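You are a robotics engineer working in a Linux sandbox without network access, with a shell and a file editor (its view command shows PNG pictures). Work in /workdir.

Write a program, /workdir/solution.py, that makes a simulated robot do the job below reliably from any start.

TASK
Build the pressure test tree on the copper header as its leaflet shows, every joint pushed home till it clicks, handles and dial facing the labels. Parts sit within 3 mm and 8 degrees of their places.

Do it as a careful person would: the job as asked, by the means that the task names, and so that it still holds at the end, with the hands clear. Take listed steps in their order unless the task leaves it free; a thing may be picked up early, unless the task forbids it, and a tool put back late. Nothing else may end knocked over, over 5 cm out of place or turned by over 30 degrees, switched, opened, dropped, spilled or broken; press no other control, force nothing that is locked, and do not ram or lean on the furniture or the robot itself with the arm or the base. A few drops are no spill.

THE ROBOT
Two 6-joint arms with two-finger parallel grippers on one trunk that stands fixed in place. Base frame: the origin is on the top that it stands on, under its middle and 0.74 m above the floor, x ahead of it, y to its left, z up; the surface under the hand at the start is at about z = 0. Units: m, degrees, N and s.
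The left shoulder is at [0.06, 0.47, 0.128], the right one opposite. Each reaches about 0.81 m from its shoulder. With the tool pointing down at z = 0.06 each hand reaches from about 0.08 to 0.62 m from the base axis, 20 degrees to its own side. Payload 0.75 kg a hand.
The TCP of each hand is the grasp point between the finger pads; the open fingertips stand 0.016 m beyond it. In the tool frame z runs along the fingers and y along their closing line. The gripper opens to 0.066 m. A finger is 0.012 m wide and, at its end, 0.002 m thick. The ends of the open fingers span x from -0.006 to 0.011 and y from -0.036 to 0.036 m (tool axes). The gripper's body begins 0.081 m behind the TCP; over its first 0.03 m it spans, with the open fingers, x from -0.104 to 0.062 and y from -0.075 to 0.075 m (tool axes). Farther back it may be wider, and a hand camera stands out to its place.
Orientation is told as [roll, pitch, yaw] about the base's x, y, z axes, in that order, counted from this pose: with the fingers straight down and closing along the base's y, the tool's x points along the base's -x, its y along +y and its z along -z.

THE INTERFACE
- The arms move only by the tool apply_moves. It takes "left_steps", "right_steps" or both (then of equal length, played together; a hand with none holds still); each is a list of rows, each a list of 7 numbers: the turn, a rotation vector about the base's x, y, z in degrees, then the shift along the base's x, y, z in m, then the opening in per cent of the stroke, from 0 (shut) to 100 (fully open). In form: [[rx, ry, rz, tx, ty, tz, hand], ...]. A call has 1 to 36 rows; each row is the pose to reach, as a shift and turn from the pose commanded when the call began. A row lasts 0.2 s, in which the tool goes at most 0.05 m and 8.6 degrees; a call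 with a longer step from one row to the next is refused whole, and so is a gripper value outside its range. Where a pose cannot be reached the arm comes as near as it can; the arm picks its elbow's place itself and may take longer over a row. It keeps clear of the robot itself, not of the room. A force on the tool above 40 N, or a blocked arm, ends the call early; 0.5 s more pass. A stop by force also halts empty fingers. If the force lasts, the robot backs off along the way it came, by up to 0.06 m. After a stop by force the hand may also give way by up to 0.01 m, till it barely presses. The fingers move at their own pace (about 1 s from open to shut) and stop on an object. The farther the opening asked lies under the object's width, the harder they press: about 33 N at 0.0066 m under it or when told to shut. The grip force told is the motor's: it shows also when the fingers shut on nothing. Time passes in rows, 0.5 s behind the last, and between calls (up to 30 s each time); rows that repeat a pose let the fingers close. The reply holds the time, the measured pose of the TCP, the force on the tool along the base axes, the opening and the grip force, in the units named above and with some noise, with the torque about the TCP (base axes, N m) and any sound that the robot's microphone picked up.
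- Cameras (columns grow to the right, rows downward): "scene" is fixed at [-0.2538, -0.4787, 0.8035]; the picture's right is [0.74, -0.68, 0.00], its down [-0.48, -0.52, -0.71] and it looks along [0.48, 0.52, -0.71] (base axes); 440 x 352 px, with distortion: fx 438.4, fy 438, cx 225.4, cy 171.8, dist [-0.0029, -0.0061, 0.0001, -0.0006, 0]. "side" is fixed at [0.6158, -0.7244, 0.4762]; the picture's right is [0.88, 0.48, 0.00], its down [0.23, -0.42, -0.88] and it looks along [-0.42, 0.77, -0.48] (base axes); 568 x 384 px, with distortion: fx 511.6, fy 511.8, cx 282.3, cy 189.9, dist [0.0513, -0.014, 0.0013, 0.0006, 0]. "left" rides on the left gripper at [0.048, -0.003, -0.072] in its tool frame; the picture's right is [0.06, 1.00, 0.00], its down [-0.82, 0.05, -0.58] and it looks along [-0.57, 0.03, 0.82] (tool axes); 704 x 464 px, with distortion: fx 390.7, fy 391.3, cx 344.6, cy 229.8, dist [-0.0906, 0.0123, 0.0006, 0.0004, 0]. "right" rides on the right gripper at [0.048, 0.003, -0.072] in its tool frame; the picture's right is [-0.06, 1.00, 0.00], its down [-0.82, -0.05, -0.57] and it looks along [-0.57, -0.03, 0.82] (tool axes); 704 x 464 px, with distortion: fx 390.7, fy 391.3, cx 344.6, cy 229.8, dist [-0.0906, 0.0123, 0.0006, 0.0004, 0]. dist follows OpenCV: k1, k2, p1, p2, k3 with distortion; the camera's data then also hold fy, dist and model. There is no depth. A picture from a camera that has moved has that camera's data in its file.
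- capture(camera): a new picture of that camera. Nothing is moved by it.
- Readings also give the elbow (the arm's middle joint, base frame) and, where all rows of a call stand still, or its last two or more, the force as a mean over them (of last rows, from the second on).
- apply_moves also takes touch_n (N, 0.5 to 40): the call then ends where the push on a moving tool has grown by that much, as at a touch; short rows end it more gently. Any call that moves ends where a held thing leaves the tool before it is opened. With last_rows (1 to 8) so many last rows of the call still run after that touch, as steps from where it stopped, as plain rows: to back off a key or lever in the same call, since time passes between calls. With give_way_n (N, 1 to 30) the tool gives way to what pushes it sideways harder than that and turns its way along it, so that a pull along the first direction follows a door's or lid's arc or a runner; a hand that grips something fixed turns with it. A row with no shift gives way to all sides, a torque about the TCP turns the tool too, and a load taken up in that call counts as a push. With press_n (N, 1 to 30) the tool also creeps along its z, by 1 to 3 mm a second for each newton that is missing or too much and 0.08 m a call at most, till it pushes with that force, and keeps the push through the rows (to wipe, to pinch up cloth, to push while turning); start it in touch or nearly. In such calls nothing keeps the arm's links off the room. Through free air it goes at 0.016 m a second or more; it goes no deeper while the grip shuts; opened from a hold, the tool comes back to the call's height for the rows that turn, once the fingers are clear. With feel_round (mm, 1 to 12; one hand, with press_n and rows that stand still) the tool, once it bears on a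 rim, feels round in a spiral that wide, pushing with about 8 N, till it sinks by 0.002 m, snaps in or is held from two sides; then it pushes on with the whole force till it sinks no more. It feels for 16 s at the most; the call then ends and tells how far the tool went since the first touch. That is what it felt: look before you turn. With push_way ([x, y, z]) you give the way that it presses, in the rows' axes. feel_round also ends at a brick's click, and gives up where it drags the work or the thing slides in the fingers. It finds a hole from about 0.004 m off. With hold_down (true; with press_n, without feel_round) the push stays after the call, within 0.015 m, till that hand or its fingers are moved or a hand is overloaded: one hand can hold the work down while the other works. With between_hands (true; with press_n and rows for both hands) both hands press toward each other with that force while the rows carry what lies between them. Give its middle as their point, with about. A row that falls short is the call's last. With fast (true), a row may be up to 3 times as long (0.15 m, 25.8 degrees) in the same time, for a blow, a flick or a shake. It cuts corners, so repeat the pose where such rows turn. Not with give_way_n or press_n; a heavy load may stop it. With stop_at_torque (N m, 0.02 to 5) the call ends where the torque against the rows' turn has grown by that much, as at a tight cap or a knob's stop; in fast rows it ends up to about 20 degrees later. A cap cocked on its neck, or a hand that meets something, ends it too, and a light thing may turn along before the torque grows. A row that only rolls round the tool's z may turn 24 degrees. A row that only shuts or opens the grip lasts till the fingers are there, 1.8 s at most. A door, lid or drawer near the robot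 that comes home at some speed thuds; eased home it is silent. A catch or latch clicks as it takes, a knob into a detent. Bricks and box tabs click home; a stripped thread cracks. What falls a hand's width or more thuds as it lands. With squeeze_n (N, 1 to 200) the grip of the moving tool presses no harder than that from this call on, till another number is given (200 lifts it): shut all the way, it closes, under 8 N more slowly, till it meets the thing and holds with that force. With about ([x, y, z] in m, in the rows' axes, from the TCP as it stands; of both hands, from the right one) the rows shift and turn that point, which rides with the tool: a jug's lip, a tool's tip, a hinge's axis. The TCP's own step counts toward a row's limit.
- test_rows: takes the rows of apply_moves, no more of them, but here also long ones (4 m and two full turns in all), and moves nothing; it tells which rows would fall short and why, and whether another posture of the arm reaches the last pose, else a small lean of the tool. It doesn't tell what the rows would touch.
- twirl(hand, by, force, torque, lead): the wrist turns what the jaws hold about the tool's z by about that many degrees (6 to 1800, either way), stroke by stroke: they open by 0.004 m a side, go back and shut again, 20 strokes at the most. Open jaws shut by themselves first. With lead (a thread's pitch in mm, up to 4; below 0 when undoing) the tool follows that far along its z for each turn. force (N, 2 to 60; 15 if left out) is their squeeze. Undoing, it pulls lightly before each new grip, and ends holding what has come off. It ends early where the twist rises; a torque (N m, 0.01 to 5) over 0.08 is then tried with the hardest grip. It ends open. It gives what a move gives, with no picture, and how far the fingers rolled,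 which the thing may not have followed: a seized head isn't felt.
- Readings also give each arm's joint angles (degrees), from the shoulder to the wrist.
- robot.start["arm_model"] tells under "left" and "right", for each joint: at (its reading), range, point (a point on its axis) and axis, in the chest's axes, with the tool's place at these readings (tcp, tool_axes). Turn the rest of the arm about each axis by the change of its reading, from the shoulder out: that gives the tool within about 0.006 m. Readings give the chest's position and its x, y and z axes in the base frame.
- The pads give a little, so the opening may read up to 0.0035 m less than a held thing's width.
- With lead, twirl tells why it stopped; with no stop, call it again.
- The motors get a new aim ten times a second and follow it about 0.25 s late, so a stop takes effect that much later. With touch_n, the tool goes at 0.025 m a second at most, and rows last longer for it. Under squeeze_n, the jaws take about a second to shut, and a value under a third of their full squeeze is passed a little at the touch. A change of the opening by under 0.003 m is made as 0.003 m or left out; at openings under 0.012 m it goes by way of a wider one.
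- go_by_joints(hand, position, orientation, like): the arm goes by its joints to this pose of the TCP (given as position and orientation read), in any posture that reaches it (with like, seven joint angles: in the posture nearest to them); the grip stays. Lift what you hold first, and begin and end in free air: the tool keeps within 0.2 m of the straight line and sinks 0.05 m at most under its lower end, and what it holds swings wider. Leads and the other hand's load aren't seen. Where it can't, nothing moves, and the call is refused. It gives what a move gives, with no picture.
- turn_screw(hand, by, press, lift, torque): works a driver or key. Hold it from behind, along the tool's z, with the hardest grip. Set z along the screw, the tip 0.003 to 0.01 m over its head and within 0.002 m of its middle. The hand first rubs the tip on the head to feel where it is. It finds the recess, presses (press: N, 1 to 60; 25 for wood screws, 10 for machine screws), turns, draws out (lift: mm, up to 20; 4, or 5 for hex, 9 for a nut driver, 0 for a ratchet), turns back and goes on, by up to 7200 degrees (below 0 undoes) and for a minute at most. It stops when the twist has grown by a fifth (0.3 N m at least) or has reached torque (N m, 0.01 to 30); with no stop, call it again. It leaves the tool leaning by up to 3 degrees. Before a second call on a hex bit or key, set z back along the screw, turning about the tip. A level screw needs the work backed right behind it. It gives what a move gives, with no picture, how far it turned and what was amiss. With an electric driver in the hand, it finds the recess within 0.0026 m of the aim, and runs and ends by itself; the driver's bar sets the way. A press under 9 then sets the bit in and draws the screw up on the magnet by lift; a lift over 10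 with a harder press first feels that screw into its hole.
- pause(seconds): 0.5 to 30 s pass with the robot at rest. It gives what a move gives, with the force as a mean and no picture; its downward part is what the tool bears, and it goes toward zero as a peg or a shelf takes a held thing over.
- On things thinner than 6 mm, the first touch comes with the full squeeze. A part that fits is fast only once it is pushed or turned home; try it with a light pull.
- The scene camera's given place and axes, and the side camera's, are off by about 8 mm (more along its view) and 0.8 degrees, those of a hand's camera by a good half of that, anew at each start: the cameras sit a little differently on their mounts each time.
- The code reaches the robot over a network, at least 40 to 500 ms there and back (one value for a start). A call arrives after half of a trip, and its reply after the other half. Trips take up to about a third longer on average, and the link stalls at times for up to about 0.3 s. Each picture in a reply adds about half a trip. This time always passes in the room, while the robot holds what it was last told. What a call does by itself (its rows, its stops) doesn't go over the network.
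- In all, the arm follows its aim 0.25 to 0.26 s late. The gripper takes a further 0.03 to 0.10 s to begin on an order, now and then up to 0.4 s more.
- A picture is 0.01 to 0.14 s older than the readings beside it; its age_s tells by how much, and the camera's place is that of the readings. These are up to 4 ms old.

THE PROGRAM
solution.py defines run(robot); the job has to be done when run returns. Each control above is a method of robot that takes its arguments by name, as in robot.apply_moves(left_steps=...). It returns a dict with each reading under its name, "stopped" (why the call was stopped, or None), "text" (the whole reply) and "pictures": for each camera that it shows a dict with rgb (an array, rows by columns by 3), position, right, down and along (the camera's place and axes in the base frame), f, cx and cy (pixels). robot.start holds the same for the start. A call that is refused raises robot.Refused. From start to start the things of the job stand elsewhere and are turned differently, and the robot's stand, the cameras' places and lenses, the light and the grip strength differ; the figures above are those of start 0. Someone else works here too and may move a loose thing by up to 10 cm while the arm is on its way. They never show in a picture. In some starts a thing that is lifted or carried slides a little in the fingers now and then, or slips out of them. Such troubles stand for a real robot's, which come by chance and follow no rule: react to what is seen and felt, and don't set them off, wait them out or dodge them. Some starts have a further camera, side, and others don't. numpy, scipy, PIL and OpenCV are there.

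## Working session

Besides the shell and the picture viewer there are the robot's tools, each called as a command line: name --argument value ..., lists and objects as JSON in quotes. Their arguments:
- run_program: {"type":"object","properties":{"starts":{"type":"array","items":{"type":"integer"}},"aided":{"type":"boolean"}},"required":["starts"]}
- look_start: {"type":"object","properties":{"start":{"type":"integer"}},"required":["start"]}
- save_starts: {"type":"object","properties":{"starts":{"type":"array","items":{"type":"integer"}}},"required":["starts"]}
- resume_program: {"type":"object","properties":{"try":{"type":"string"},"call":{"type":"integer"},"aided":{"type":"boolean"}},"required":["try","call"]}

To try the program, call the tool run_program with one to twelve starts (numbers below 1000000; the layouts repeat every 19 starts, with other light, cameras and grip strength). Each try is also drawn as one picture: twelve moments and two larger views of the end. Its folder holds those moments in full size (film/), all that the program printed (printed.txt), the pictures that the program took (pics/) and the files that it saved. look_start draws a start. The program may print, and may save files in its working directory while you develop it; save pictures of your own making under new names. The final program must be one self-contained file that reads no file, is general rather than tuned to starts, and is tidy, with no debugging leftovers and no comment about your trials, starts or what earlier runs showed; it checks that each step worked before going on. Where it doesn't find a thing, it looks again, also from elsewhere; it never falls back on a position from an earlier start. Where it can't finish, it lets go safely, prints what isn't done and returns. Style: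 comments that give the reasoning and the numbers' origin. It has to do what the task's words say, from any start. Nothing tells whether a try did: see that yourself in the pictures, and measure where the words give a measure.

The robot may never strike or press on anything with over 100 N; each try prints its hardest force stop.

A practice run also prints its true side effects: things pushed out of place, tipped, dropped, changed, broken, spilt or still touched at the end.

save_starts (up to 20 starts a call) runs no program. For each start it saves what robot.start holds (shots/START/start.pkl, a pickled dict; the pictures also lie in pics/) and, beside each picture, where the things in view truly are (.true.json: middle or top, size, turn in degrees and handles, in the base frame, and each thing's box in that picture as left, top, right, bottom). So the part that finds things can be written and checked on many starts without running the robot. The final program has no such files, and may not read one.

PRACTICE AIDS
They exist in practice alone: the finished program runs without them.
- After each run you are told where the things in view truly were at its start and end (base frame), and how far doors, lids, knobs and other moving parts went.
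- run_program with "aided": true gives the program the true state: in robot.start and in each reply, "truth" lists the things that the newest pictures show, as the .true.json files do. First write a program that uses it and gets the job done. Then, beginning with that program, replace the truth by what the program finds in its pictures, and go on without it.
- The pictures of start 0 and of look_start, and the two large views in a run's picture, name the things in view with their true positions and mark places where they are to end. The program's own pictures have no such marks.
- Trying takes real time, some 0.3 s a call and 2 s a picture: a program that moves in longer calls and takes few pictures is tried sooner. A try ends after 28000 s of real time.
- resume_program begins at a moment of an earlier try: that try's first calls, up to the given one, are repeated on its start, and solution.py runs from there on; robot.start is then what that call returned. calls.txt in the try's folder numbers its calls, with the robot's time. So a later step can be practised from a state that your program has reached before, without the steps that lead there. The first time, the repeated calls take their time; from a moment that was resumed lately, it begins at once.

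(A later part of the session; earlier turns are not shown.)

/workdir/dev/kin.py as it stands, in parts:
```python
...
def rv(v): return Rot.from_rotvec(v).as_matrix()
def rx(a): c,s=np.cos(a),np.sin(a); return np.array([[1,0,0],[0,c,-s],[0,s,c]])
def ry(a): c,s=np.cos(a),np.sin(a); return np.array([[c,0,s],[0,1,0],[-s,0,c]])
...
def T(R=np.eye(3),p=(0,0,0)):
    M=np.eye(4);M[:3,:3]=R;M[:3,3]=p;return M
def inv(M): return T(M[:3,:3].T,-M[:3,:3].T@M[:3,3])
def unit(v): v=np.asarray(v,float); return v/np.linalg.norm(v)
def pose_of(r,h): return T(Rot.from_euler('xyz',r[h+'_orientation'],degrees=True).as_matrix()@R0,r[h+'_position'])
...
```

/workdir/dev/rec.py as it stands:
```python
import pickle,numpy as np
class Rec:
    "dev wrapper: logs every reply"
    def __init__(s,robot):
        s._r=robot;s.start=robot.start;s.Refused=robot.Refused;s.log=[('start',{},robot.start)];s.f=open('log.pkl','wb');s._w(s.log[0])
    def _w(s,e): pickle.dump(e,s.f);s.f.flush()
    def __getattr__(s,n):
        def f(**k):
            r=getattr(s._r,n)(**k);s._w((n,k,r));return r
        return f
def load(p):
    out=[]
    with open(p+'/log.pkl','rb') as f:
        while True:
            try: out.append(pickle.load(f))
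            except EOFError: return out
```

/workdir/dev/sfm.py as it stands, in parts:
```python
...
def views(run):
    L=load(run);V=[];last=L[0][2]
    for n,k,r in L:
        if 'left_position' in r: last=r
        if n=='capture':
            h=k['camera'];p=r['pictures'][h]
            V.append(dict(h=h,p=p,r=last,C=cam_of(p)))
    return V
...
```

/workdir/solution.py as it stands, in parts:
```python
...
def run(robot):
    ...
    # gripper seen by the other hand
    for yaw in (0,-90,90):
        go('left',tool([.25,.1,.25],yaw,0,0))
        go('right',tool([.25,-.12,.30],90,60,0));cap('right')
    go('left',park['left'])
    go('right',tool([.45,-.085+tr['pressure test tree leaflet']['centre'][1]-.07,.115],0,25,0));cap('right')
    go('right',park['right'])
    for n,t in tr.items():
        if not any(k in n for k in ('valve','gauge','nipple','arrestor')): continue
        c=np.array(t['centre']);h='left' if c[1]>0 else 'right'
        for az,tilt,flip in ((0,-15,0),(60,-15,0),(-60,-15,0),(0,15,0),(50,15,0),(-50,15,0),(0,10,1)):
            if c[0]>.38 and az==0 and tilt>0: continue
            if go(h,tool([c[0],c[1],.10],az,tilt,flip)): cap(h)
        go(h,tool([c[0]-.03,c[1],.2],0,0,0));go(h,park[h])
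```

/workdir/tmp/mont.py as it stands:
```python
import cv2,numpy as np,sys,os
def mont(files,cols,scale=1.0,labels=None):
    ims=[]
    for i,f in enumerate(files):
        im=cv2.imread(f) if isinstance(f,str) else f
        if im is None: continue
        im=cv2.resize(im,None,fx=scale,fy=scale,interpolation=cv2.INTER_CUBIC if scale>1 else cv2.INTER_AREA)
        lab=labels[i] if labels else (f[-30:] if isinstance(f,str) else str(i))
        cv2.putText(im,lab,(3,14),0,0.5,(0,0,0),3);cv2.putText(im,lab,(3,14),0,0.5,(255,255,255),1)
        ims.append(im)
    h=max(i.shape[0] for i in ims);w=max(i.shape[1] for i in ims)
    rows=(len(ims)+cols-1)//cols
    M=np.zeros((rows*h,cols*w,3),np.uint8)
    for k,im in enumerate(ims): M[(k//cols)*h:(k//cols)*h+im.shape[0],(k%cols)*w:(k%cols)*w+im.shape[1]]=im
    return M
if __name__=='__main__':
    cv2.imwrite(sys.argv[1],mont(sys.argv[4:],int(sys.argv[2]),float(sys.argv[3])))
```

View /workdir/tmp/m1.png

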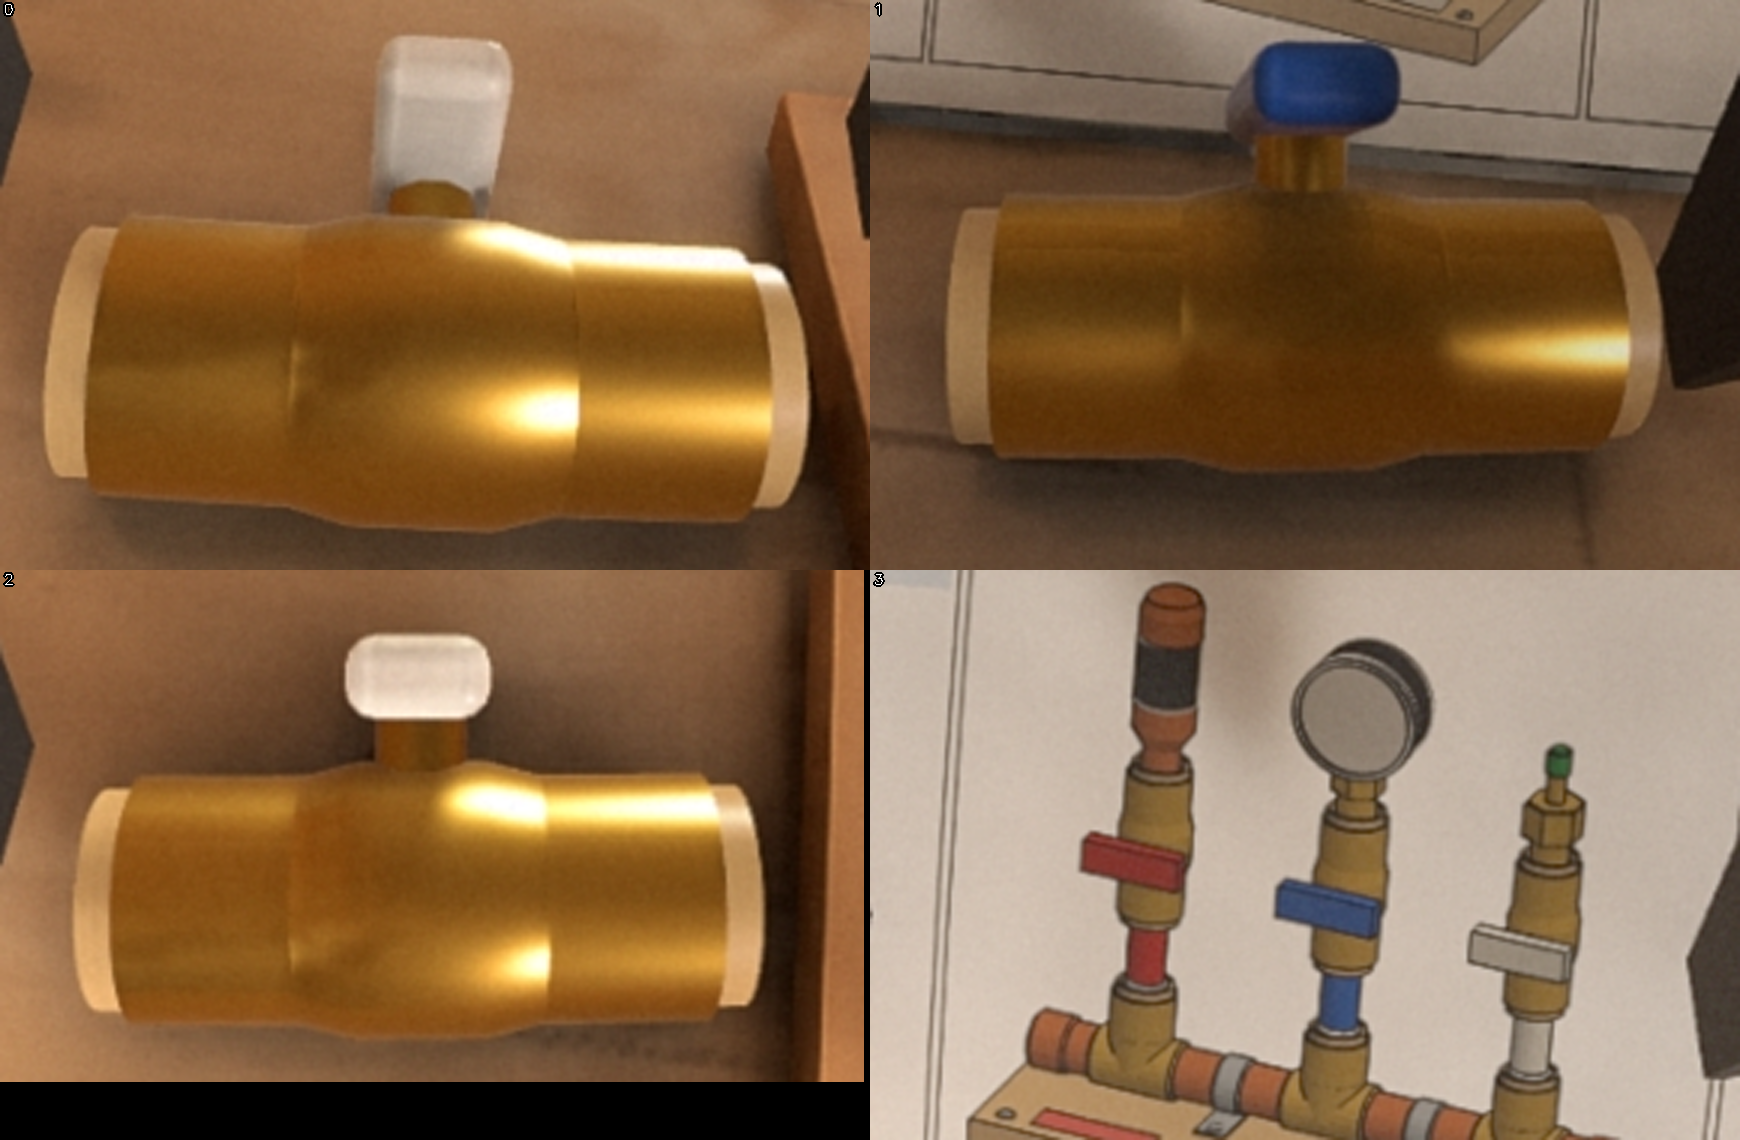

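```bash
cd /workdir
cat > dev/vis.py <<'E'
import cv2
from kin import *
from scipy.spatial import ConvexHull
MATS=['wood','brass','copper','red','blue','white','green','black','tan','steel','pine','bore','finger']
WOOD,BRASS,COPPER,RED,BLUE,WHITE,GREEN,BLACK,TAN,STEEL,PINE,BORE,FINGER=range(13)
MM=1e-3
class Shape:
    def __init__(s): s.lathes=[];s.hulls=[];s.P=[];s.D=[]
    def lathe(s,prof,R=np.eye(3),at=(0,0,0),step=2.):
        a=np.array([p[:2] for p in prof],float)*MM;F=T(R,np.array(at)*MM)
        s.lathes.append((F,a,np.array([p[2] for p in prof[:-1]]),step*MM))
        for r,z in a:
            if r>0:
                t=np.linspace(0,2*np.pi,max(8,int(2*np.pi*r/step/MM)),endpoint=False)
                s.P.append(np.c_[r*np.cos(t),r*np.sin(t),z+0*t]@R.T+F[:3,3]);s.D.append(np.c_[-np.sin(t),np.cos(t),0*t]@R.T)
        return s
    def hull(s,pts,mat,step=2.):
        pts=np.array(pts,float)*MM;H=ConvexHull(pts)
        s.hulls.append((np.unique(H.equations.round(7),axis=0),mat,pts.mean(0),np.linalg.norm(pts-pts.mean(0),axis=1).max()))
        for i,nb in enumerate(H.neighbors):
            for k,j in enumerate(nb):
                if j>i and H.equations[i,:3]@H.equations[j,:3]<.9999:
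                    a,b=pts[np.delete(H.simplices[i],k)];n=int(np.linalg.norm(b-a)/step/MM)
                    if n: s.P.append(a+(b-a)*((np.arange(n)+.5)/n)[:,None]);s.D.append(np.tile(unit(b-a),(n,1)))
        return s
    def box(s,xs,ys,zs,mat,step=2.): return s.hull([(x,y,z) for x in xs for y in ys for z in zs],mat,step)
    def edges(s,eye):
        P=list(s.P);D=list(s.D)
        for F,a,_,step in s.lathes:
            e=(eye-F[:3,3])@F[:3,:3];rho=np.hypot(e[0],e[1]);th=np.arctan2(e[1],e[0])
            for (r0,z0),(r1,z1) in zip(a[:-1],a[1:]):
                n=int(abs(z1-z0)/step+.3)
                if not n: continue
                c=(r0+(r1-r0)*(e[2]-z0)/(z1-z0))/max(rho,1e-9)
                if abs(c)>=1: continue
                for t in (th+np.arccos(c),th-np.arccos(c)):
                    A,B=(F[:3,:3]@[r*np.cos(t),r*np.sin(t),z]+F[:3,3] for r,z in((r0,z0),(r1,z1)))
                    P.append(A+(B-A)*((np.arange(n)+.5)/n)[:,None]);D.append(np.tile(unit(B-A),(n,1)))
        return np.concatenate(P),np.concatenate(D)
    def cast(s,eye,dirs):
        "dirs unit; distance and material of first hit"
        best=np.full(len(dirs),np.inf);mat=np.full(len(dirs),-1)
        def near(c,r):
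            v=c-eye;al=dirs@v
            return np.flatnonzero((v@v-al*al<r*r)&(al>-r))
        def keep(i,t,m):
            k=t<best[i];best[i[k]]=t[k];mat[i[k]]=m[k] if np.ndim(m) else m
        with np.errstate(all='ignore'):
            for F,a,mats,_ in s.lathes:
                lo,hi=a[:,1].min(),a[:,1].max()
                i=near(F[:3,3]+F[:3,2]*(lo+hi)/2,np.hypot(a[:,0].max(),(hi-lo)/2))
                if not len(i): continue
                e=(eye-F[:3,3])@F[:3,:3];d=dirs[i]@F[:3,:3]
                dd=(d[:,0]**2+d[:,1]**2)[:,None];de=(d[:,:2]@e[:2])[:,None];ee=e[:2]@e[:2];dz=d[:,2:]
                r0,z0=a[:-1].T;r1,z1=a[1:].T;flat=np.abs(z1-z0)<1e-7
                k=(r1-r0)/np.where(flat,1,z1-z0);re=r0+k*(e[2]-z0)
                A=dd-(k*dz)**2;B=de-k*dz*re;S=np.sqrt(B*B-A*(ee-re*re))
                t=np.array([(-B-S)/A,(-B+S)/A]);z=e[2]+t*dz
                t=np.where(((z-z0)*(z-z1)<=0)&(t>0),t,np.inf).min(0)
                tf=(z0-e[2])/dz;rr=dd*tf*tf+2*de*tf+ee
                t=np.where(flat,np.where(((rr-r0*r0)*(rr-r1*r1)<=0)&(tf>0),tf,np.inf),t)
                keep(i,t.min(1),mats[t.argmin(1)])
            for eq,m,c,r in s.hulls:
                i=near(c,r)
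                if not len(i): continue
                den=dirs[i]@eq[:,:3].T;t=-(eq[:,:3]@eye+eq[:,3])/den
                t0=np.where(den<0,t,-np.inf).max(1);t1=np.where(den>0,t,np.inf).min(1)
                keep(i,np.where((t0<=t1)&(t0>0),t0,np.inf),m)
        return best,mat
def cast(things,dirs):
    "things: (shape, pose in camera)"
    best=np.full(len(dirs),np.inf);mat=np.full(len(dirs),WOOD);who=np.full(len(dirs),-1)
    for k,(sh,M) in enumerate(things):
        t,m=sh.cast(inv(M)[:3,3],dirs@M[:3,:3]);n=t<best
        best[n]=t[n];mat[n]=m[n];who[n]=k
    return best,mat,who
def feat(rgb):
    l=np.log(rgb+6.)
    return np.stack([l[...,0]-l[...,1],l[...,2]-l[...,1],l.max(-1)],-1)
COL=np.array([(190,135,85),(150,100,22),(170,75,32),(185,40,30),(50,80,150),(215,195,165),(50,115,40),(45,38,30),(215,170,110),(130,105,80),(205,140,70),(60,30,10),(45,38,32)],float)
MU=feat(COL)-feat(COL[0])
SD=np.array([(.07,.1,.3),(.12,.25,.35),(.15,.2,.35),(.25,.25,.35),(.3,.3,.4),(.08,.1,.25),(.3,.3,.4),(.12,.15,.45),(.07,.1,.2),(.08,.12,.35),(.07,.1,.25),(.25,.4,.5),(.12,.15,.45)])
PREC=np.array([np.diag(1/s) for s in SD])
class Pic:
    def __init__(s,p,ref=None):
        s.p=p;s.rgb=cv2.GaussianBlur(p['rgb'].astype('f4'),(0,0),.7);s.H,s.W=s.rgb.shape[:2]
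        s.F=feat(s.rgb).astype('f4')
        if ref is None:
            f=s.F[::4,::4].reshape(-1,3);m=(f[:,2]>4.4)&(abs(f[:,0]-.3)<.2)&(abs(f[:,1]+.42)<.22)
            ref=np.median(f[m],0) if m.sum()>200 else feat(COL[0])
        s.ref=ref
    def post(s,rgb):
        d=(feat(rgb)-s.ref)[...,None,:]-MU
        q=(np.einsum('...mi,mij->...mj',d,PREC)**2).sum(-1)
        L=np.linalg.det(PREC)*(1+q/6)**-4.5
        L[...,BLACK]+=L[...,FINGER];L[...,FINGER]=0
        return L/(L.sum(-1,keepdims=True)+.02)
    def proj(s,Y):
        p=s.p;z=np.maximum(Y[...,2],1e-3);x=Y[...,0]/z;y=Y[...,1]/z
        k1,k2,p1,p2,_=p['dist'];r2=np.minimum(x*x+y*y,2);f=1+k1*r2+k2*r2*r2
        return np.stack([p['f']*(x*f+2*p1*x*y+p2*(r2+2*x*x))+p['cx'],p['fy']*(y*f+p1*(r2+2*y*y)+2*p2*x*y)+p['cy']],-1)
    def rays(s,uv):
        p=s.p;K=np.array([[p['f'],0,p['cx']],[0,p['fy'],p['cy']],[0,0,1]])
        x=cv2.undistortPointsIter(np.asarray(uv,float).reshape(-1,1,2),K,np.array(p['dist']),None,None,(1,8,0)).reshape(-1,2)
        d=np.c_[x,np.ones(len(x))];return d/np.linalg.norm(d,axis=1,keepdims=True)
    def at(s,uv,im=None):
        return cv2.remap(s.rgb if im is None else im,uv[...,0].astype('f4'),uv[...,1].astype('f4'),cv2.INTER_LINEAR,borderMode=cv2.BORDER_REPLICATE)
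def visible_edges(pic,things,k,others=(),side=1.6,gap=2.):
    sh,M=things[k]
    P,D=sh.edges(inv(M)[:3,3]);Y=P@M[:3,:3].T+M[:3,3]
    uv=pic.proj(Y);t=pic.proj(Y+1e-4*D@M[:3,:3].T)-uv;tl=np.linalg.norm(t,axis=1)
    ok=(Y[:,2]>.02)&(uv>6).all(1)&(uv<[pic.W-7,pic.H-7]).all(1)&(tl*Y[:,2]>.25*1e-4*pic.p['f'])
    P,Y,uv,t=P[ok],Y[ok],uv[ok],t[ok]/tl[ok,None];n=np.c_[-t[:,1],t[:,0]]
    if not len(P): return P,uv,n,np.zeros((2,0),int)
    dist=np.linalg.norm(Y,axis=1)
    d,m,w=(v.reshape(4,-1) for v in cast(things,pic.rays(np.concatenate([uv+o*n for o in(-side,side,-.25,.25)]))))
    own=(w[2:]==k)&(np.abs(d[2:]-dist)<.002+np.sqrt(.026*.25*2*dist/pic.p['f']))
    ok=(m[0]!=m[1])&(m[0]==m[2])&(m[1]==m[3])&own.any(0)&~((w[:2]!=k)&(d[:2]<dist-.002)).any(0)
    ok&=CONTRAST[m[0],m[1]]
    return P[ok],uv[ok],n[ok],m[:2,ok]
CONTRAST=np.ones((13,13),bool)
for a,b in((WOOD,TAN),(WOOD,PINE),(TAN,PINE),(BLACK,FINGER),(BORE,BLACK),(BORE,BRASS),(BORE,FINGER),(BORE,COPPER)): CONTRAST[a,b]=CONTRAST[b,a]=False
def search(pic,uv,n,m,reach):
    "offset along n of best edge and its score"
    s=np.arange(-reach-3,reach+4.);t=np.c_[n[:,1],-n[:,0]]
    pts=uv[:,None]+s[None,:,None]*n[:,None]
    prof=sum(pic.at(pts+o*t[:,None]) for o in(-1.2,0,1.2))/3
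    post=pic.post(prof);i=np.arange(len(uv));m=np.where(m==FINGER,BLACK,m)
    diff=post[i,:,m[0]]-post[i,:,m[1]]
    step=((diff[:,:-6]+diff[:,1:-5])-(diff[:,6:]+diff[:,5:-1]))/4
    # gradient along the colour change across the candidate
    dcol=(prof[:,5:-1]-prof[:,1:-5])
    exp=COL[m[1]]-COL[m[0]]
    g=(prof[:,2:]-prof[:,:-2])/2
    e=dcol/(np.linalg.norm(dcol,axis=2,keepdims=True)+1e-6)
    g0,g1,g2=((g[:,j:g.shape[1]-4+j]*e).sum(-1) for j in(1,2,3))
    peak=(g1>=g0)&(g1>g2)
    off=s[3:-3]+np.clip(.5*(g0-g2)/np.minimum(g0-2*g1+g2,-1e-6),-.5,.5)
    sc=np.where(peak,np.maximum(step,0)*g1/(g1+3),0)
    j=(sc*np.exp(-.5*(off/reach)**2)).argmax(1)
    return off[i,j],sc[i,j]
def jac(pic,M,P,n):
    "d(n.uv)/d(twist in the thing's frame)"
    Y=P@M[:3,:3].T+M[:3,3];uv=pic.proj(Y)
    G=np.stack([((pic.proj(Y+1e-6*M[:3,a])-uv)*n).sum(1)/1e-6 for a in range(3)],1)
    return np.c_[np.cross(P,G),G],uv
def nudge(M,x): return M@T(rv(x[:3]),x[3:])
def gap(A,B):
    D=inv(A)@B;return np.r_[Rot.from_matrix(D[:3,:3]).as_rotvec(),D[:3,3]]
def fit(pic,things,k,W,reaches=(12,8,5,3,3)):
    things=list(things);sh,M0=things[k];M=M0;L=np.zeros((6,6));q=0;N=0
    for reach in reaches:
        things[k]=(sh,M);P,uv,n,m=visible_edges(pic,things,k);N=len(P)
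        if N<8: return M0,L*0,0,N
        off,sc=search(pic,uv,n,m,reach);tgt=((uv*n).sum(1)+off);w0=np.minimum(sc/.3,1)*(sc>.06)
        for c in np.array([.6,.4,.25,.2])*reach:
            J,u=jac(pic,M,P,n);r=tgt-(u*n).sum(1);w=w0/(1+(r/c)**2)**2/max(1,c)**2
            L=J.T@(J*w[:,None])*.25
            M=nudge(M,np.linalg.solve(L+W,J.T@(w*r)*.25-W@gap(M0,M)))
        q=np.mean(w0*(np.abs(r)<1.3))
    return M,L,q,N
def draw(pic,things,ks,im=None,S=2):
    im=cv2.resize(pic.p['rgb'][:,:,::-1].copy(),None,fx=S,fy=S,interpolation=cv2.INTER_CUBIC) if im is None else im
    for k in ks:
        P,uv,n,m=visible_edges(pic,things,k)
        if not len(P): continue
        off,sc=search(pic,uv,n,m,3)
        for u,o,c in zip(uv,off,sc):
            cv2.circle(im,tuple(np.round(((u+.5)*S-.5)*16).astype(int)),12,(0,255,0) if c>.06 and abs(o)<1.3 else (255,0,255),-1,cv2.LINE_AA,4)
    return im
E
cat > dev/models.py <<'E'
from vis import *
AY=rx(-np.pi/2);AX=ry(np.pi/2)
G=dict(bz=18.,bx0=-66.,bx1=43.,by=133.,lx0=-57.,lx1=-41.,ly=25.,sp=85.,az=34.,rc=11.,rt=13.,ty=20.,rs=13.5,zs=63.5,zt=67.,rcol=12.,rb=8.3,cap0=116.,cap1=128.,rcap=12.,sy=42.5,sw=6.,sr=12.2,
 kz=24.,kx=97.,ky0=-88.,ky1=22.,hr=8.6,hy=-65.,hx=70.,
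 pz=12.,px=98.,py=29.,pr=7.,ph=26.,
 v1=31.5,vr=13.5,v2=14.,v3=6.,vb=15.,vc=12.,vbore=8.3,h0=21.,h1=28.,hl=21.,hw=6.5,vs=4.5,
 a1=30.,a2=40.,ar=13.,a3=53.,a4=83.,a5=93.,a6=9.,
 g1=28.,g2=38.,gh=8.5,gr=25.,gc=66.,gt=11.,gb=-11.,
 n1=30.,n2=45.,nh=11.,nr=3.8,n3=59.,nc=4.8,rp=8.,pbore=6.)
def hexa(af,z0,z1,ph=0): return [(af/np.cos(np.pi/6)*np.cos(a),af/np.cos(np.pi/6)*np.sin(a),z) for a in np.arange(6)*np.pi/3+ph for z in(z0,z1)]
def build(name,**kw):
    g=type('g',(),{**G,**kw});s=Shape()
    if name=='header':
        s.box((g.bx0,g.bx1),(-g.by,g.by),(0,g.bz),WOOD,1e3)
        for y,m in((g.sp,RED),(0,BLUE),(-g.sp,WHITE)):
            s.box((g.lx0,g.lx1),(y-g.ly,y+g.ly),(g.bz-1,g.bz+.2),m)
            s.lathe([(g.rt,g.az,BRASS),(g.rs,g.az+10,BRASS),(g.rs,g.zs,BRASS),(g.rcol,g.zs,TAN),(g.rcol,g.zt,TAN),(g.rb,g.zt,BORE),(g.rb,g.zt-22,BORE),(0,g.zt-22)],at=(0,y,0))
            s.lathe([(g.rc,-g.ty,BRASS),(g.rt,-g.ty,BRASS),(g.rt,g.ty,BRASS),(g.rc,g.ty)],AY,(0,y,g.az),3)
        for d in(-1,1):
            s.lathe([(g.rc,d*g.ty,COPPER),(g.rc,d*(g.sy-g.sw),STEEL),(g.sr,d*(g.sy-g.sw),STEEL),(g.sr,d*(g.sy+g.sw),STEEL),(g.rc,d*(g.sy+g.sw),COPPER),(g.rc,d*(g.sp-g.ty))],AY,(0,0,g.az),3)
            s.lathe([(g.rc,d*(g.sp+g.ty),COPPER),(g.rc,d*g.cap0,COPPER),(g.rcap,d*g.cap0,COPPER),(g.rcap,d*g.cap1,COPPER),(0,d*g.cap1)],AY,(0,0,g.az),3)
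    elif name=='block':
        s.box((-g.kx,g.kx),(g.ky0,g.ky1),(0,g.kz),PINE,4)
        for x in(-g.hx,0,g.hx): s.lathe([(g.hr,g.kz+.05,BORE),(0,g.kz+.05)],at=(x,g.hy,0))
    elif name=='strip':
        s.box((-g.px,g.px),(-g.py,g.py),(0,g.pz),PINE,4)
        for x in(-g.hx,0,g.hx): s.lathe([(g.pr,g.pz,TAN),(g.pr,g.ph,TAN),(0,g.ph)],at=(x,0,0))
    elif name.endswith('pipe'):
        m=MATS.index(name.split()[0])
        s.lathe([(g.pbore,0,m),(g.rp,0,m),(g.rp,72,m),(g.pbore,72,m),(g.pbore,0)],step=1.5)
    elif name.endswith('valve'):
        m=MATS.index(name.split()[0])
        half=[(0,13,BORE),(g.vbore,13,BORE),(g.vbore,35,TAN),(g.vc,35,TAN),(g.vc,g.v1,BRASS),(g.vr,g.v1,BRASS),(g.vr,g.v2,BRASS),(g.vb,g.v3,BRASS),(g.vb,0,BRASS)]
        for d in(-1,1): s.lathe([(r,35+d*z,k) for r,z,k in half],step=1.5)
        s.lathe([(g.vs,-14,BRASS),(g.vs,-g.h0)],AX,(0,0,35),1.5)
        c=1.4
        s.hull([(-(g.h0+g.h1)/2+a*((g.h1-g.h0)/2-c*(k!=0)),b*(g.hl-c*(k!=1)),35+d*(g.hw-c*(k!=2))) for a in(-1,1) for b in(-1,1) for d in(-1,1) for k in range(3)],m,1.5)
    elif name=='arrestor':
        s.lathe([(0,0,COPPER),(7,0,COPPER),(g.rp,1,COPPER),(g.rp,g.a1,COPPER),(g.ar,g.a2,COPPER),(g.ar,g.a3,BLACK),(g.ar,g.a4,COPPER),(g.ar,g.a5,COPPER),(g.a6,98,COPPER),(0,98)],step=1.5)
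    elif name=='gauge':
        s.lathe([(0,0,BRASS),(7,0,BRASS),(g.rp,1,BRASS),(g.rp,g.g1,BRASS),(6,g.g1,BRASS),(6,42)],step=1.5)
        s.hull(hexa(g.gh,g.g1,g.g2,np.pi/6),BRASS,1.5)
        s.lathe([(0,g.gt,BLACK),(g.gr,g.gt,BLACK),(g.gr,g.gb,WHITE),(0,g.gb)],AX,(0,0,g.gc),1.5)
    elif name=='nipple':
        s.lathe([(0,0,BRASS),(7,0,BRASS),(g.rp,1,BRASS),(g.rp,g.n1,BRASS),(g.nr,g.n2,BRASS),(g.nr,g.n3,GREEN),(g.nc,g.n3,GREEN),(g.nc,69,GREEN),(0,69)],step=1.5)
        s.hull(hexa(g.nh,g.n1,g.n2,np.pi/6),BRASS,1.5)
    return s
E
python3 -W ignore - <<'E'
import sys,pickle,time; sys.path.insert(0,'dev');sys.path.insert(0,'tmp')
from models import *
from mont import mont
V=pickle.load(open('tmp/V0.pkl','rb'))
W=[(build('header'),T(p=(.301,.001,0))),(build('block'),T(p=(.29,-.192,0))),(build('strip'),T(p=(.292,.204,0)))]+[(build(c+' pipe'),T(p=(x,-.192,0))) for c,x in(('blue',.22),('red',.29),('white',.36))]
ims=[]
for i in (16,40):
    v=V[i];t=time.time();pic=Pic(v['p']);th=[(s,inv(v['S'])@M) for s,M in W]
    ims.append(draw(pic,th,range(6))[:700]);print(time.time()-t)
cv2.imwrite('tmp/m1.png',mont(ims,1))
E
```

```text
0.07404851913452148
0.07108235359191895
```

View /workdir/tmp/m1.png

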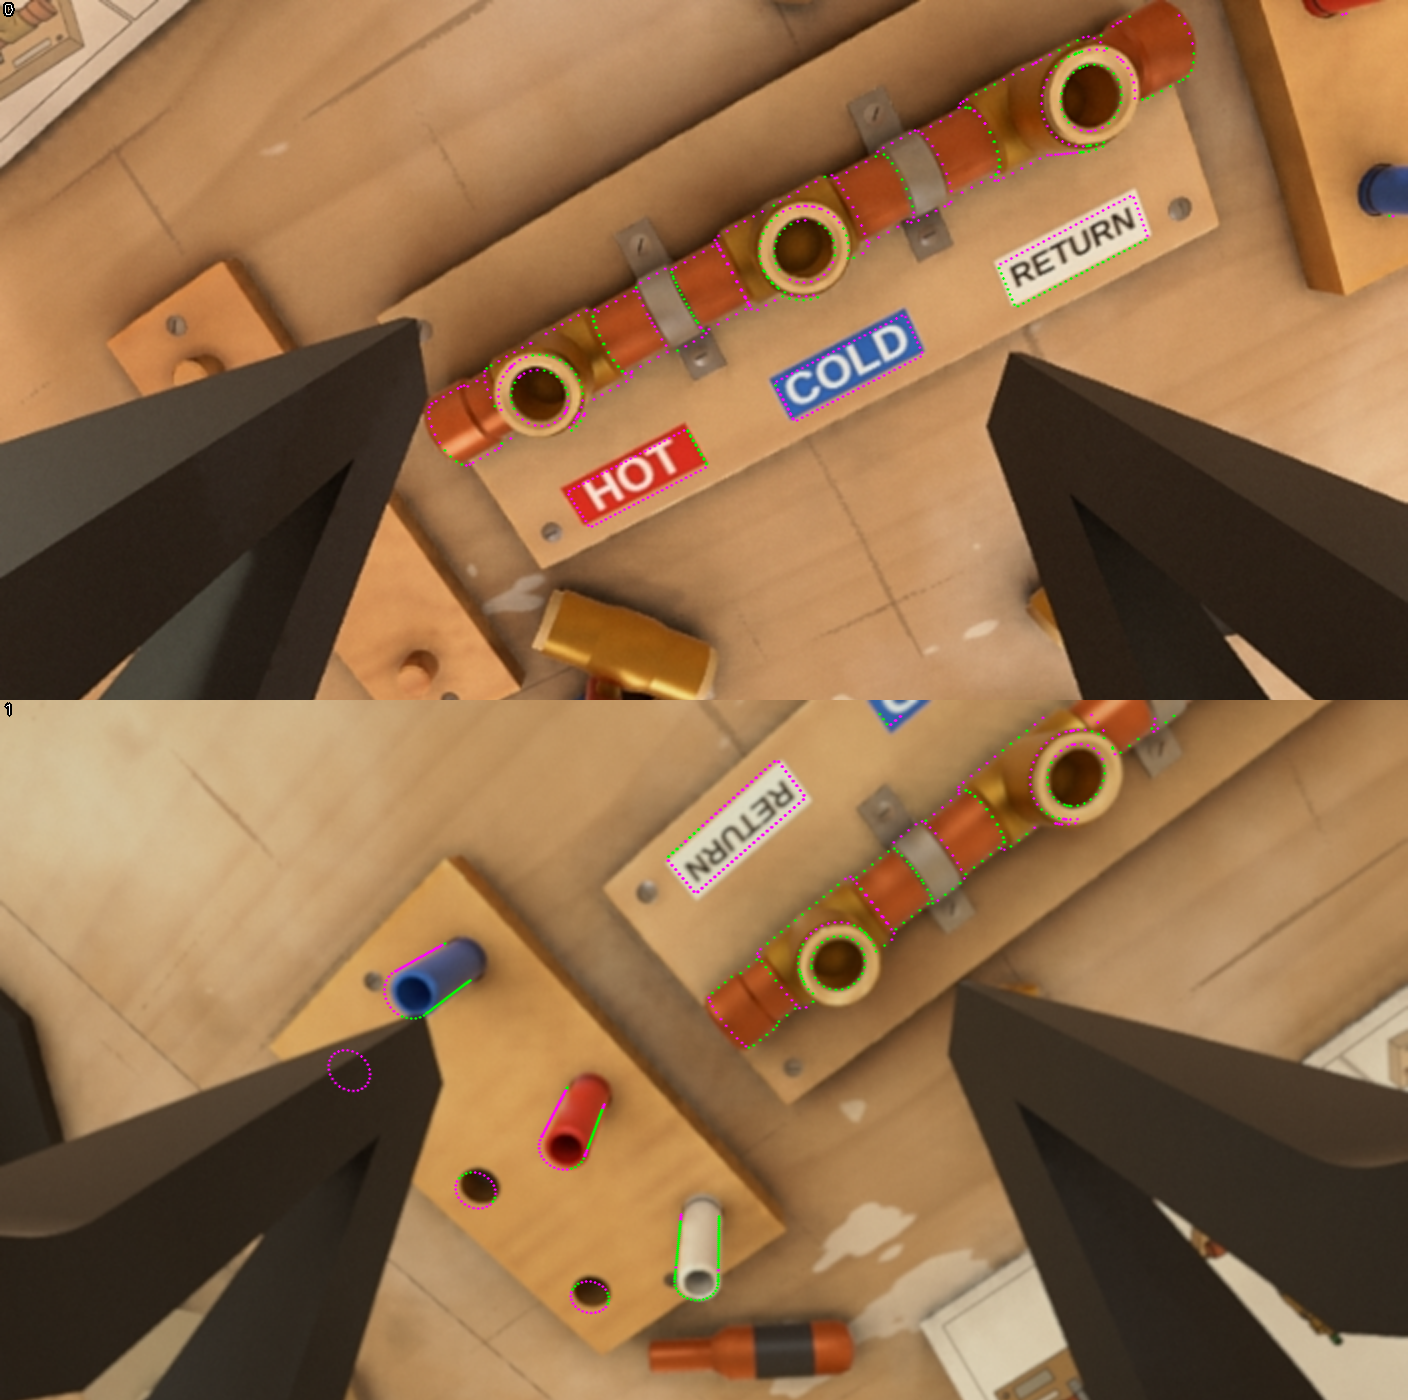

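```bash
cd /workdir; cat >> dev/models.py <<'E'
G.update(f0=-6.,f1=6.,ft=2.,fb0=-18.,fb1=22.,fy0=16.,fy1=16.,fin=0.,finb=0.,lx=22.,lz=-52.,lr=10.,lw=24.,op=66.)
_b=build
def build(name,**kw):
    if name!='fingers': return _b(name,**kw)
    g=type('g',(),{**G,**kw});s=Shape()
    for d in(-1,1):
        y=lambda v:d*(g.op/2+v)
        s.hull([(g.f0,y(g.fin),16),(g.f1,y(g.fin),16),(g.f0,y(g.fin+g.ft),16),(g.f1,y(g.fin+g.ft),16),(g.fb0,y(g.finb),-40),(g.fb1,y(g.finb),-40),(g.fb0,y(g.fy0),-40),(g.fb1,y(g.fy1),-40)],FINGER,1.)
        s.lathe([(0,y(g.finb),FINGER),(g.lr,y(g.finb),FINGER),(g.lr,y(g.lw),FINGER),(0,y(g.lw))],AY,(g.lx,0,g.lz),1.)
    return s
E
cat > dev/gfit.py <<'E'
from models import *
import models
from scipy.spatial import cKDTree
np.set_printoptions(precision=2,suppress=True,linewidth=170)
def gfit(views,poses,priors,params,reaches=(8,6,4,3,3,3),mask=None):
    """views: dict(pic, cam=key or matrix, things=[(name,kw,key or matrix,fit?)]); poses: key->4x4 ; priors: key->sd(6)"""
    keys=list(poses);P0={k:poses[k].copy() for k in keys};n=len(params)+6*len(keys);ix={k:len(params)+6*i for i,k in enumerate(keys)}
    G0={p:G[p] for p in params}
    get=lambda k:poses[k] if isinstance(k,(str,int,tuple)) else k
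    for reach in reaches:
        cache={}
        def sh(name,kw,p=None):
            key=(name,tuple(kw.items()),p)
            if key not in cache: cache[key]=build(name,**kw,**({p:G[p]+1e-2} if p else {}))
            return cache[key]
        H=np.zeros((n,n));b=np.zeros(n);rs=[]
        for v in views:
            C=get(v['cam']);th=[(sh(nm,kw),inv(C)@get(k)) for nm,kw,k,f in v['things']];pic=v['pic']
            for k,(nm,kw,key,f) in enumerate(v['things']):
                if not f: continue
                P,uv,nn,m=visible_edges(pic,th,k)
                if mask: s=mask(nm,P,uv,m);P,uv,nn,m=P[s],uv[s],nn[s],m[:,s]
                if len(P)<8: continue
                r,sc=search(pic,uv,nn,m,reach);w=np.minimum(sc/.3,1)*(sc>.06)/(1+(r/(.35*reach))**2)**2
                M=th[k][1];Jp,_=jac(pic,M,P,nn);J=np.zeros((len(P),n))
                if isinstance(key,(str,int,tuple)): J[:,ix[key]:ix[key]+6]=Jp
                if isinstance(v['cam'],(str,int,tuple)):
                    Y=P@M[:3,:3].T+M[:3,3];Gc=Jp[:,3:]@M[:3,:3].T;J[:,ix[v['cam']]:ix[v['cam']]+6]=-np.c_[np.cross(Y,Gc),Gc]
                eye=inv(M)[:3,3]
                for j,p in enumerate(params):
                    if p not in USE.get(nm.split()[-1],''): continue
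                    Q,_=sh(nm,kw,p).edges(eye);d,i=cKDTree(Q).query(P);dP=np.where(d[:,None]<1e-4,Q[i]-P,0)/1e-2
                    J[:,j]=(dP*Jp[:,3:]).sum(1)
                H+=J.T@(J*w[:,None]);b+=J.T@(w*r);rs.append(r[sc>.06])
        for j,p in enumerate(params): H[j,j]+=1;b[j]-=G[p]-G0[p]
        for k in keys:
            W=1/np.array(priors[k])**2;i=ix[k];H[i:i+6,i:i+6]+=np.diag(W);b[i:i+6]-=W*gap(P0[k],poses[k])
        x=np.linalg.solve(H,b)
        for j,p in enumerate(params): G[p]+=x[j]
        for k in keys: poses[k]=nudge(poses[k],x[ix[k]:ix[k]+6])
        rs=np.concatenate(rs)
    print('n',len(rs),'mad',np.median(abs(rs)).round(3),', '.join(f'{p}={G[p]:.2f}' for p in params))
USE={k:v.split() for k,v in dict(fingers='f0 f1 ft fb0 fb1 fy0 fy1 fin finb lx lz lr lw',header='bz lx0 lx1 ly sp az rc rt ty rs zs zt rcol rb cap0 cap1 rcap sy sw sr bx0 bx1 by',block='kz kx ky0 ky1 hr hy hx',strip='pz px py pr ph',pipe='rp',valve='v1 vr v2 v3 vb vc vbore h0 h1 hl hw vs',arrestor='rp a1 a2 ar a3 a4 a5 a6',gauge='rp g1 g2 gh gr gc gt gb',nipple='rp n1 n2 nh nr n3 nc').items()}
E
cat > tmp/t1.py <<'E'
import sys,pickle,time; sys.path.insert(0,'dev');sys.path.insert(0,'tmp')
from gfit import *
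from sfm import views
from mont import mont
VV=[];poses={};pri={}
for s in (0,1,2,5):
    for v in views(f'runs/006_start{s}')[:12]:
        h=v['h'];op=v['r'][h+'_opening']
        if op<.005: continue
        k=(s,h);poses[k]=inv(v['C'])@pose_of(v['r'],h);pri[k]=[.007/4]*3+[.004/4]*3
        VV.append(dict(pic=Pic(v['p']),cam=np.eye(4),things=[('fingers',dict(op=op*1000),k,1)]))
P0=dict(poses)
for rep in range(2):
    gfit(VV,poses,pri,USE['fingers'],(40,30,25,20,15,10,8,5) if rep==0 else (8,5,4,3,3))
    for k in poses:
        if rep==0: poses[k]=T(P0[k][:3,:3],poses[k][:3,3])
for k in poses: g=gap(P0[k],poses[k]);print(k,np.degrees(g[:3]),g[3:]*1000)
ims=[draw(v['pic'],[(build('fingers',**v['things'][0][1]),poses[v['things'][0][2]])],[0],S=1) for v in [VV[i] for i in(0,2,3,5,7,8,30,32,37)]]
cv2.imwrite('tmp/m1.png',mont(ims,3,.9))
E
time python3 -W ignore tmp/t1.py
```

```text
n 8236 mad 0.136 f0=-0.91, f1=9.03, ft=1.85, fb0=-21.23, fb1=20.18, fy0=20.03, fy1=26.40, fin=-0.05, finb=5.61, lx=18.44, lz=-47.23, lr=9.07, lw=27.11
n 8120 mad 0.125 f0=-0.91, f1=9.02, ft=1.86, fb0=-21.36, fb1=20.09, fy0=19.45, fy1=26.49, fin=-0.05, finb=5.64, lx=18.63, lz=-47.87, lr=8.75, lw=26.94
(0, 'left') [ 0.34 -0.04  0.23] [ 1.43  3.48 -9.67]
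(0, 'right') [ 0.3  -0.11 -0.06] [0.36 1.45 1.41]
(1, 'left') [ 0.09 -0.38  0.17] [ 4.09  2.22 -4.13]
(1, 'right') [ 0.39  0.22 -0.33] [ 0.12  1.97 -2.47]
(2, 'left') [-0.03  0.    0.  ] [ 0.85 -1.18 -4.07]
(2, 'right') [-0.19 -0.15 -0.28] [-1.67 -4.92  1.97]
(5, 'left') [ 0.25  0.77 -0.21] [-1.9   1.11 -0.06]
(5, 'right') [ 0.15 -0.33  0.03] [-3.8   1.05  3.98]
real	0m17.941s
user	0m30.895s
sys	0m0.537s
```

View /workdir/tmp/m1.png

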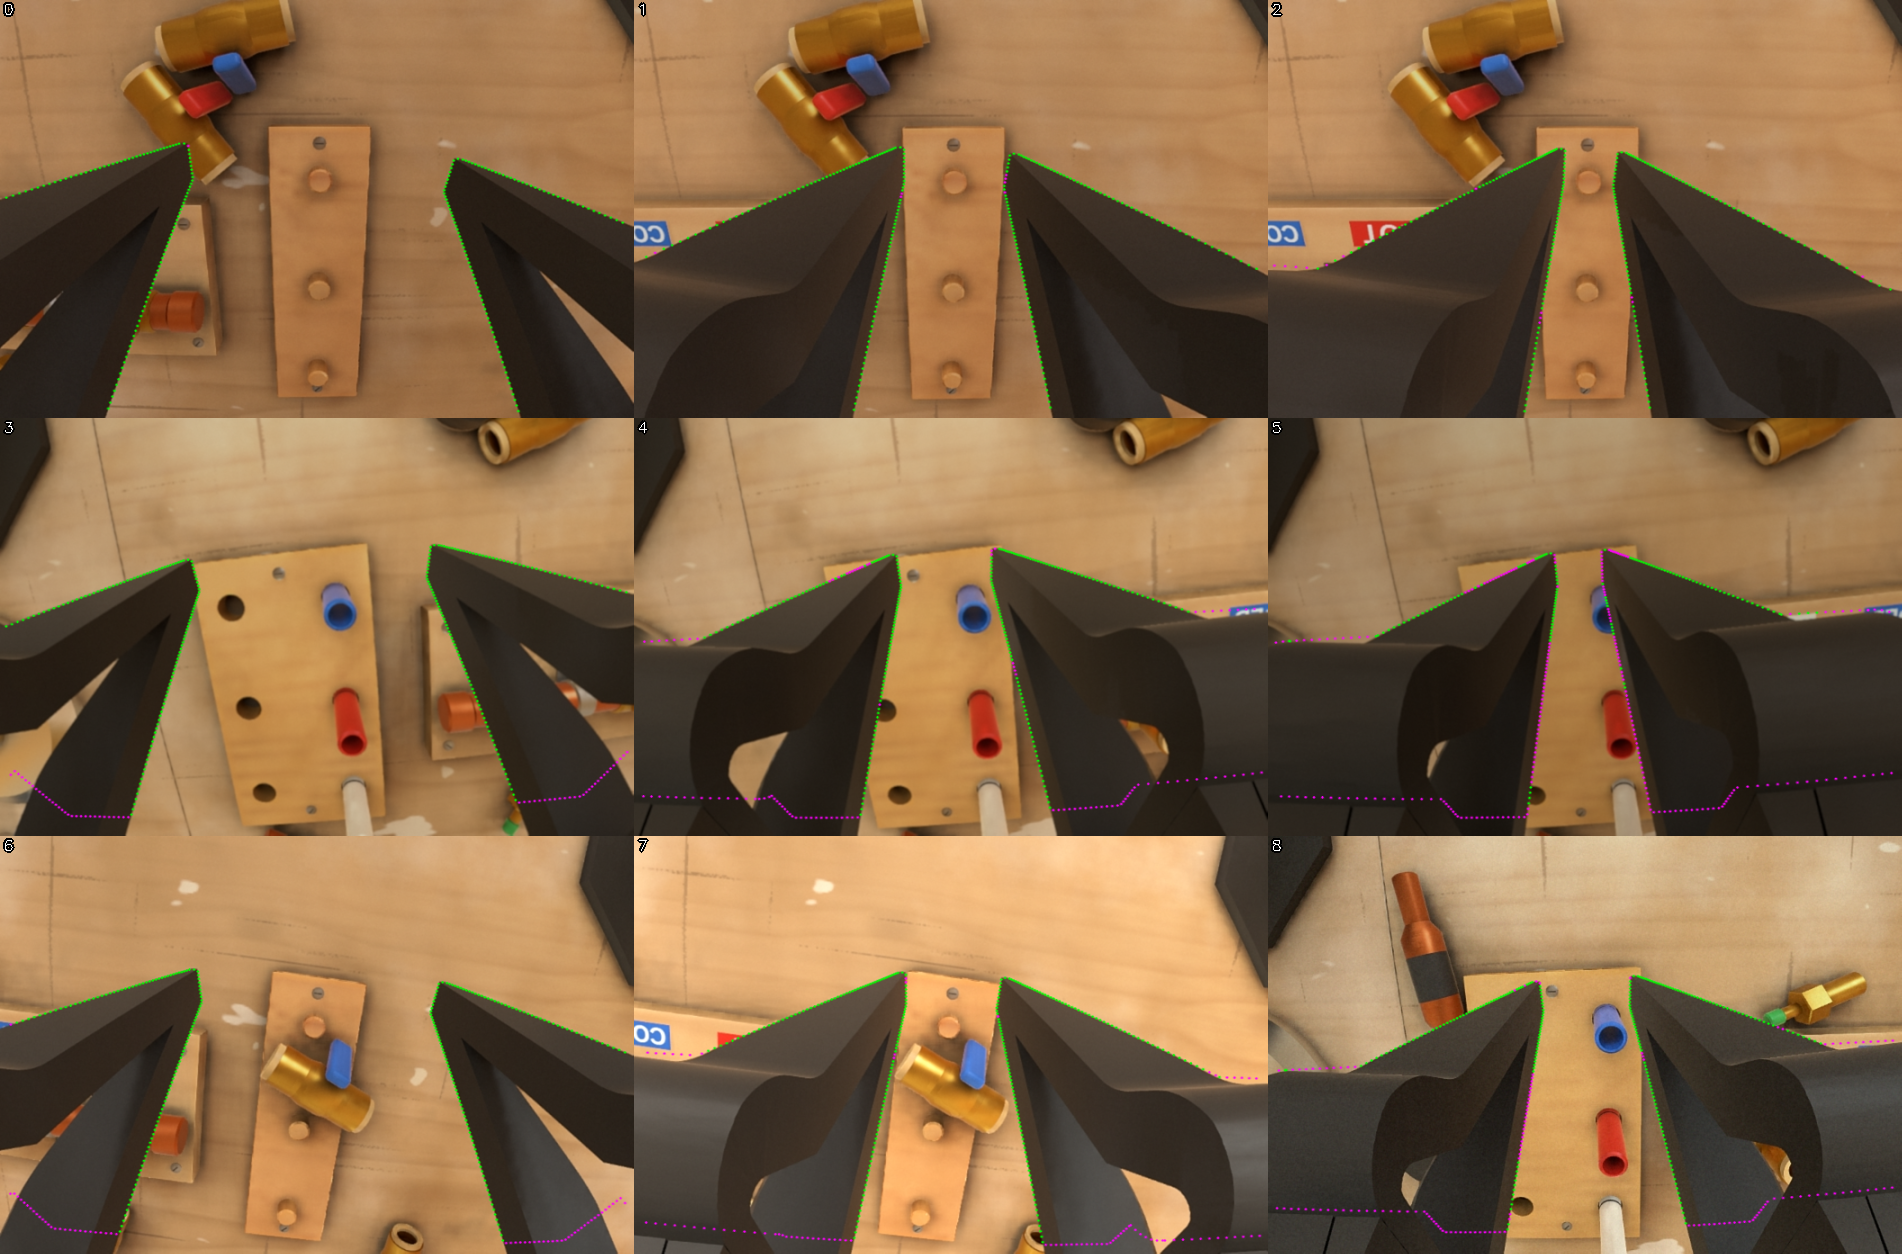

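```bash
cd /workdir; python3 - <<'E'
import re
s=open('dev/models.py').read()
s=s.replace("G.update(f0=-6.,f1=6.,ft=2.,fb0=-18.,fb1=22.,fy0=16.,fy1=16.,fin=0.,finb=0.,lx=22.,lz=-52.,lr=10.,lw=24.,op=66.)","G.update(f0=-.9,f1=9.,ft=1.9,fb0=-29.4,fb1=24.4,fy0=36.,fy1=36.,fin=0.,finb=7.8,lx=19.,lz=-50.,lr=9.5,lw=30.,op=66.)").replace("),-40)","),-62)")
open('dev/models.py','w').write(s)
E
cat > tmp/t2.py <<'E'
import sys,pickle,time; sys.path.insert(0,'dev');sys.path.insert(0,'tmp')
from gfit import *
from mont import mont
V=pickle.load(open('tmp/V0.pkl','rb'))
CONTRAST[WOOD,PINE]=CONTRAST[PINE,WOOD]=True
poses={'h':T(p=(.301,.001,0)),'b':T(p=(.29,-.192,0)),'s':T(p=(.292,.204,0))}
pri={k:[1e-5,1e-5,.02,.005,.005,1e-5] for k in poses}
for c,x in(('blue',.22),('red',.29),('white',.36)): poses[c]=T(p=(x,-.192,0));pri[c]=[1e-4,1e-4,1e-5,.003,.003,.001]
VV=[]
sh={'left':np.array([1.43,3.48,-9.67]),'right':np.array([.36,1.45,1.41])}
for i,v in enumerate(V):
    poses[i]=v['S'];pri[i]=[.0003]*3+[.0001]*3
    F=v['S']@inv(v['C'])@pose_of(v['r'],v['h'])@T(p=sh[v['h']]/1000)
    VV.append(dict(pic=Pic(v['p']),cam=i,things=[('header',{},'h',1),('block',{},'b',1),('strip',{},'s',1),('fingers',{},F,0)]+[(c+' pipe',{},c,1) for c in('red','blue','white')]))
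gfit(VV,poses,pri,[p for p in USE['header']+USE['block']+USE['strip']+['rp'] if p not in('bx0','bx1','by')],(8,6,4,3,3))
for k in ('h','b','s','red','blue','white'): print(k,poses[k][:3,3]*1000,np.degrees(Rot.from_matrix(poses[k][:3,:3]).as_rotvec()))
ims=[draw(v['pic'],[(build(n,**kw),inv(poses[v['cam']])@(poses[k] if isinstance(k,str) else k)) for n,kw,k,f in v['things']],[0,1,2,4,5,6],S=1.4) for v in [VV[i] for i in(12,24,42,44)]]
cv2.imwrite('tmp/m1.png',mont(ims,2,1))
pickle.dump((poses,dict(G)),open('tmp/g0.pkl','wb'))
E
time python3 -W ignore tmp/t2.py
```

```text
n 45667 mad 0.228 bz=19.30, lx0=-56.53, lx1=-39.62, ly=25.91, sp=85.01, az=31.74, rc=10.88, rt=12.66, ty=19.01, rs=13.34, zs=65.52, zt=66.98, rcol=12.07, rb=7.93, cap0=115.44, cap1=130.37, rcap=12.09, sy=42.47, sw=5.18, sr=12.13, kz=18.87, kx=99.88, ky0=-87.57, ky1=22.31, hr=8.40, hy=-65.71, hx=69.98, pz=11.40, px=99.84, py=29.83, pr=7.00, ph=26.00, rp=7.68
h [302.02   0.84   0.  ] [-0.   -0.   -0.24]
b [ 291.09 -191.33   -0.  ] [ 0.    0.   -0.22]
s [292.67 205.96   0.  ] [-0.    0.   -0.31]
red [ 291.2  -191.14   -1.66] [-0.  0. -0.]
blue [ 221.16 -190.86   -1.91] [-0.  0. -0.]
white [ 360.93 -191.25    0.16] [ 0. -0.  0.]
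real	0m28.661s
user	0m53.661s
sys	0m0.579s
```

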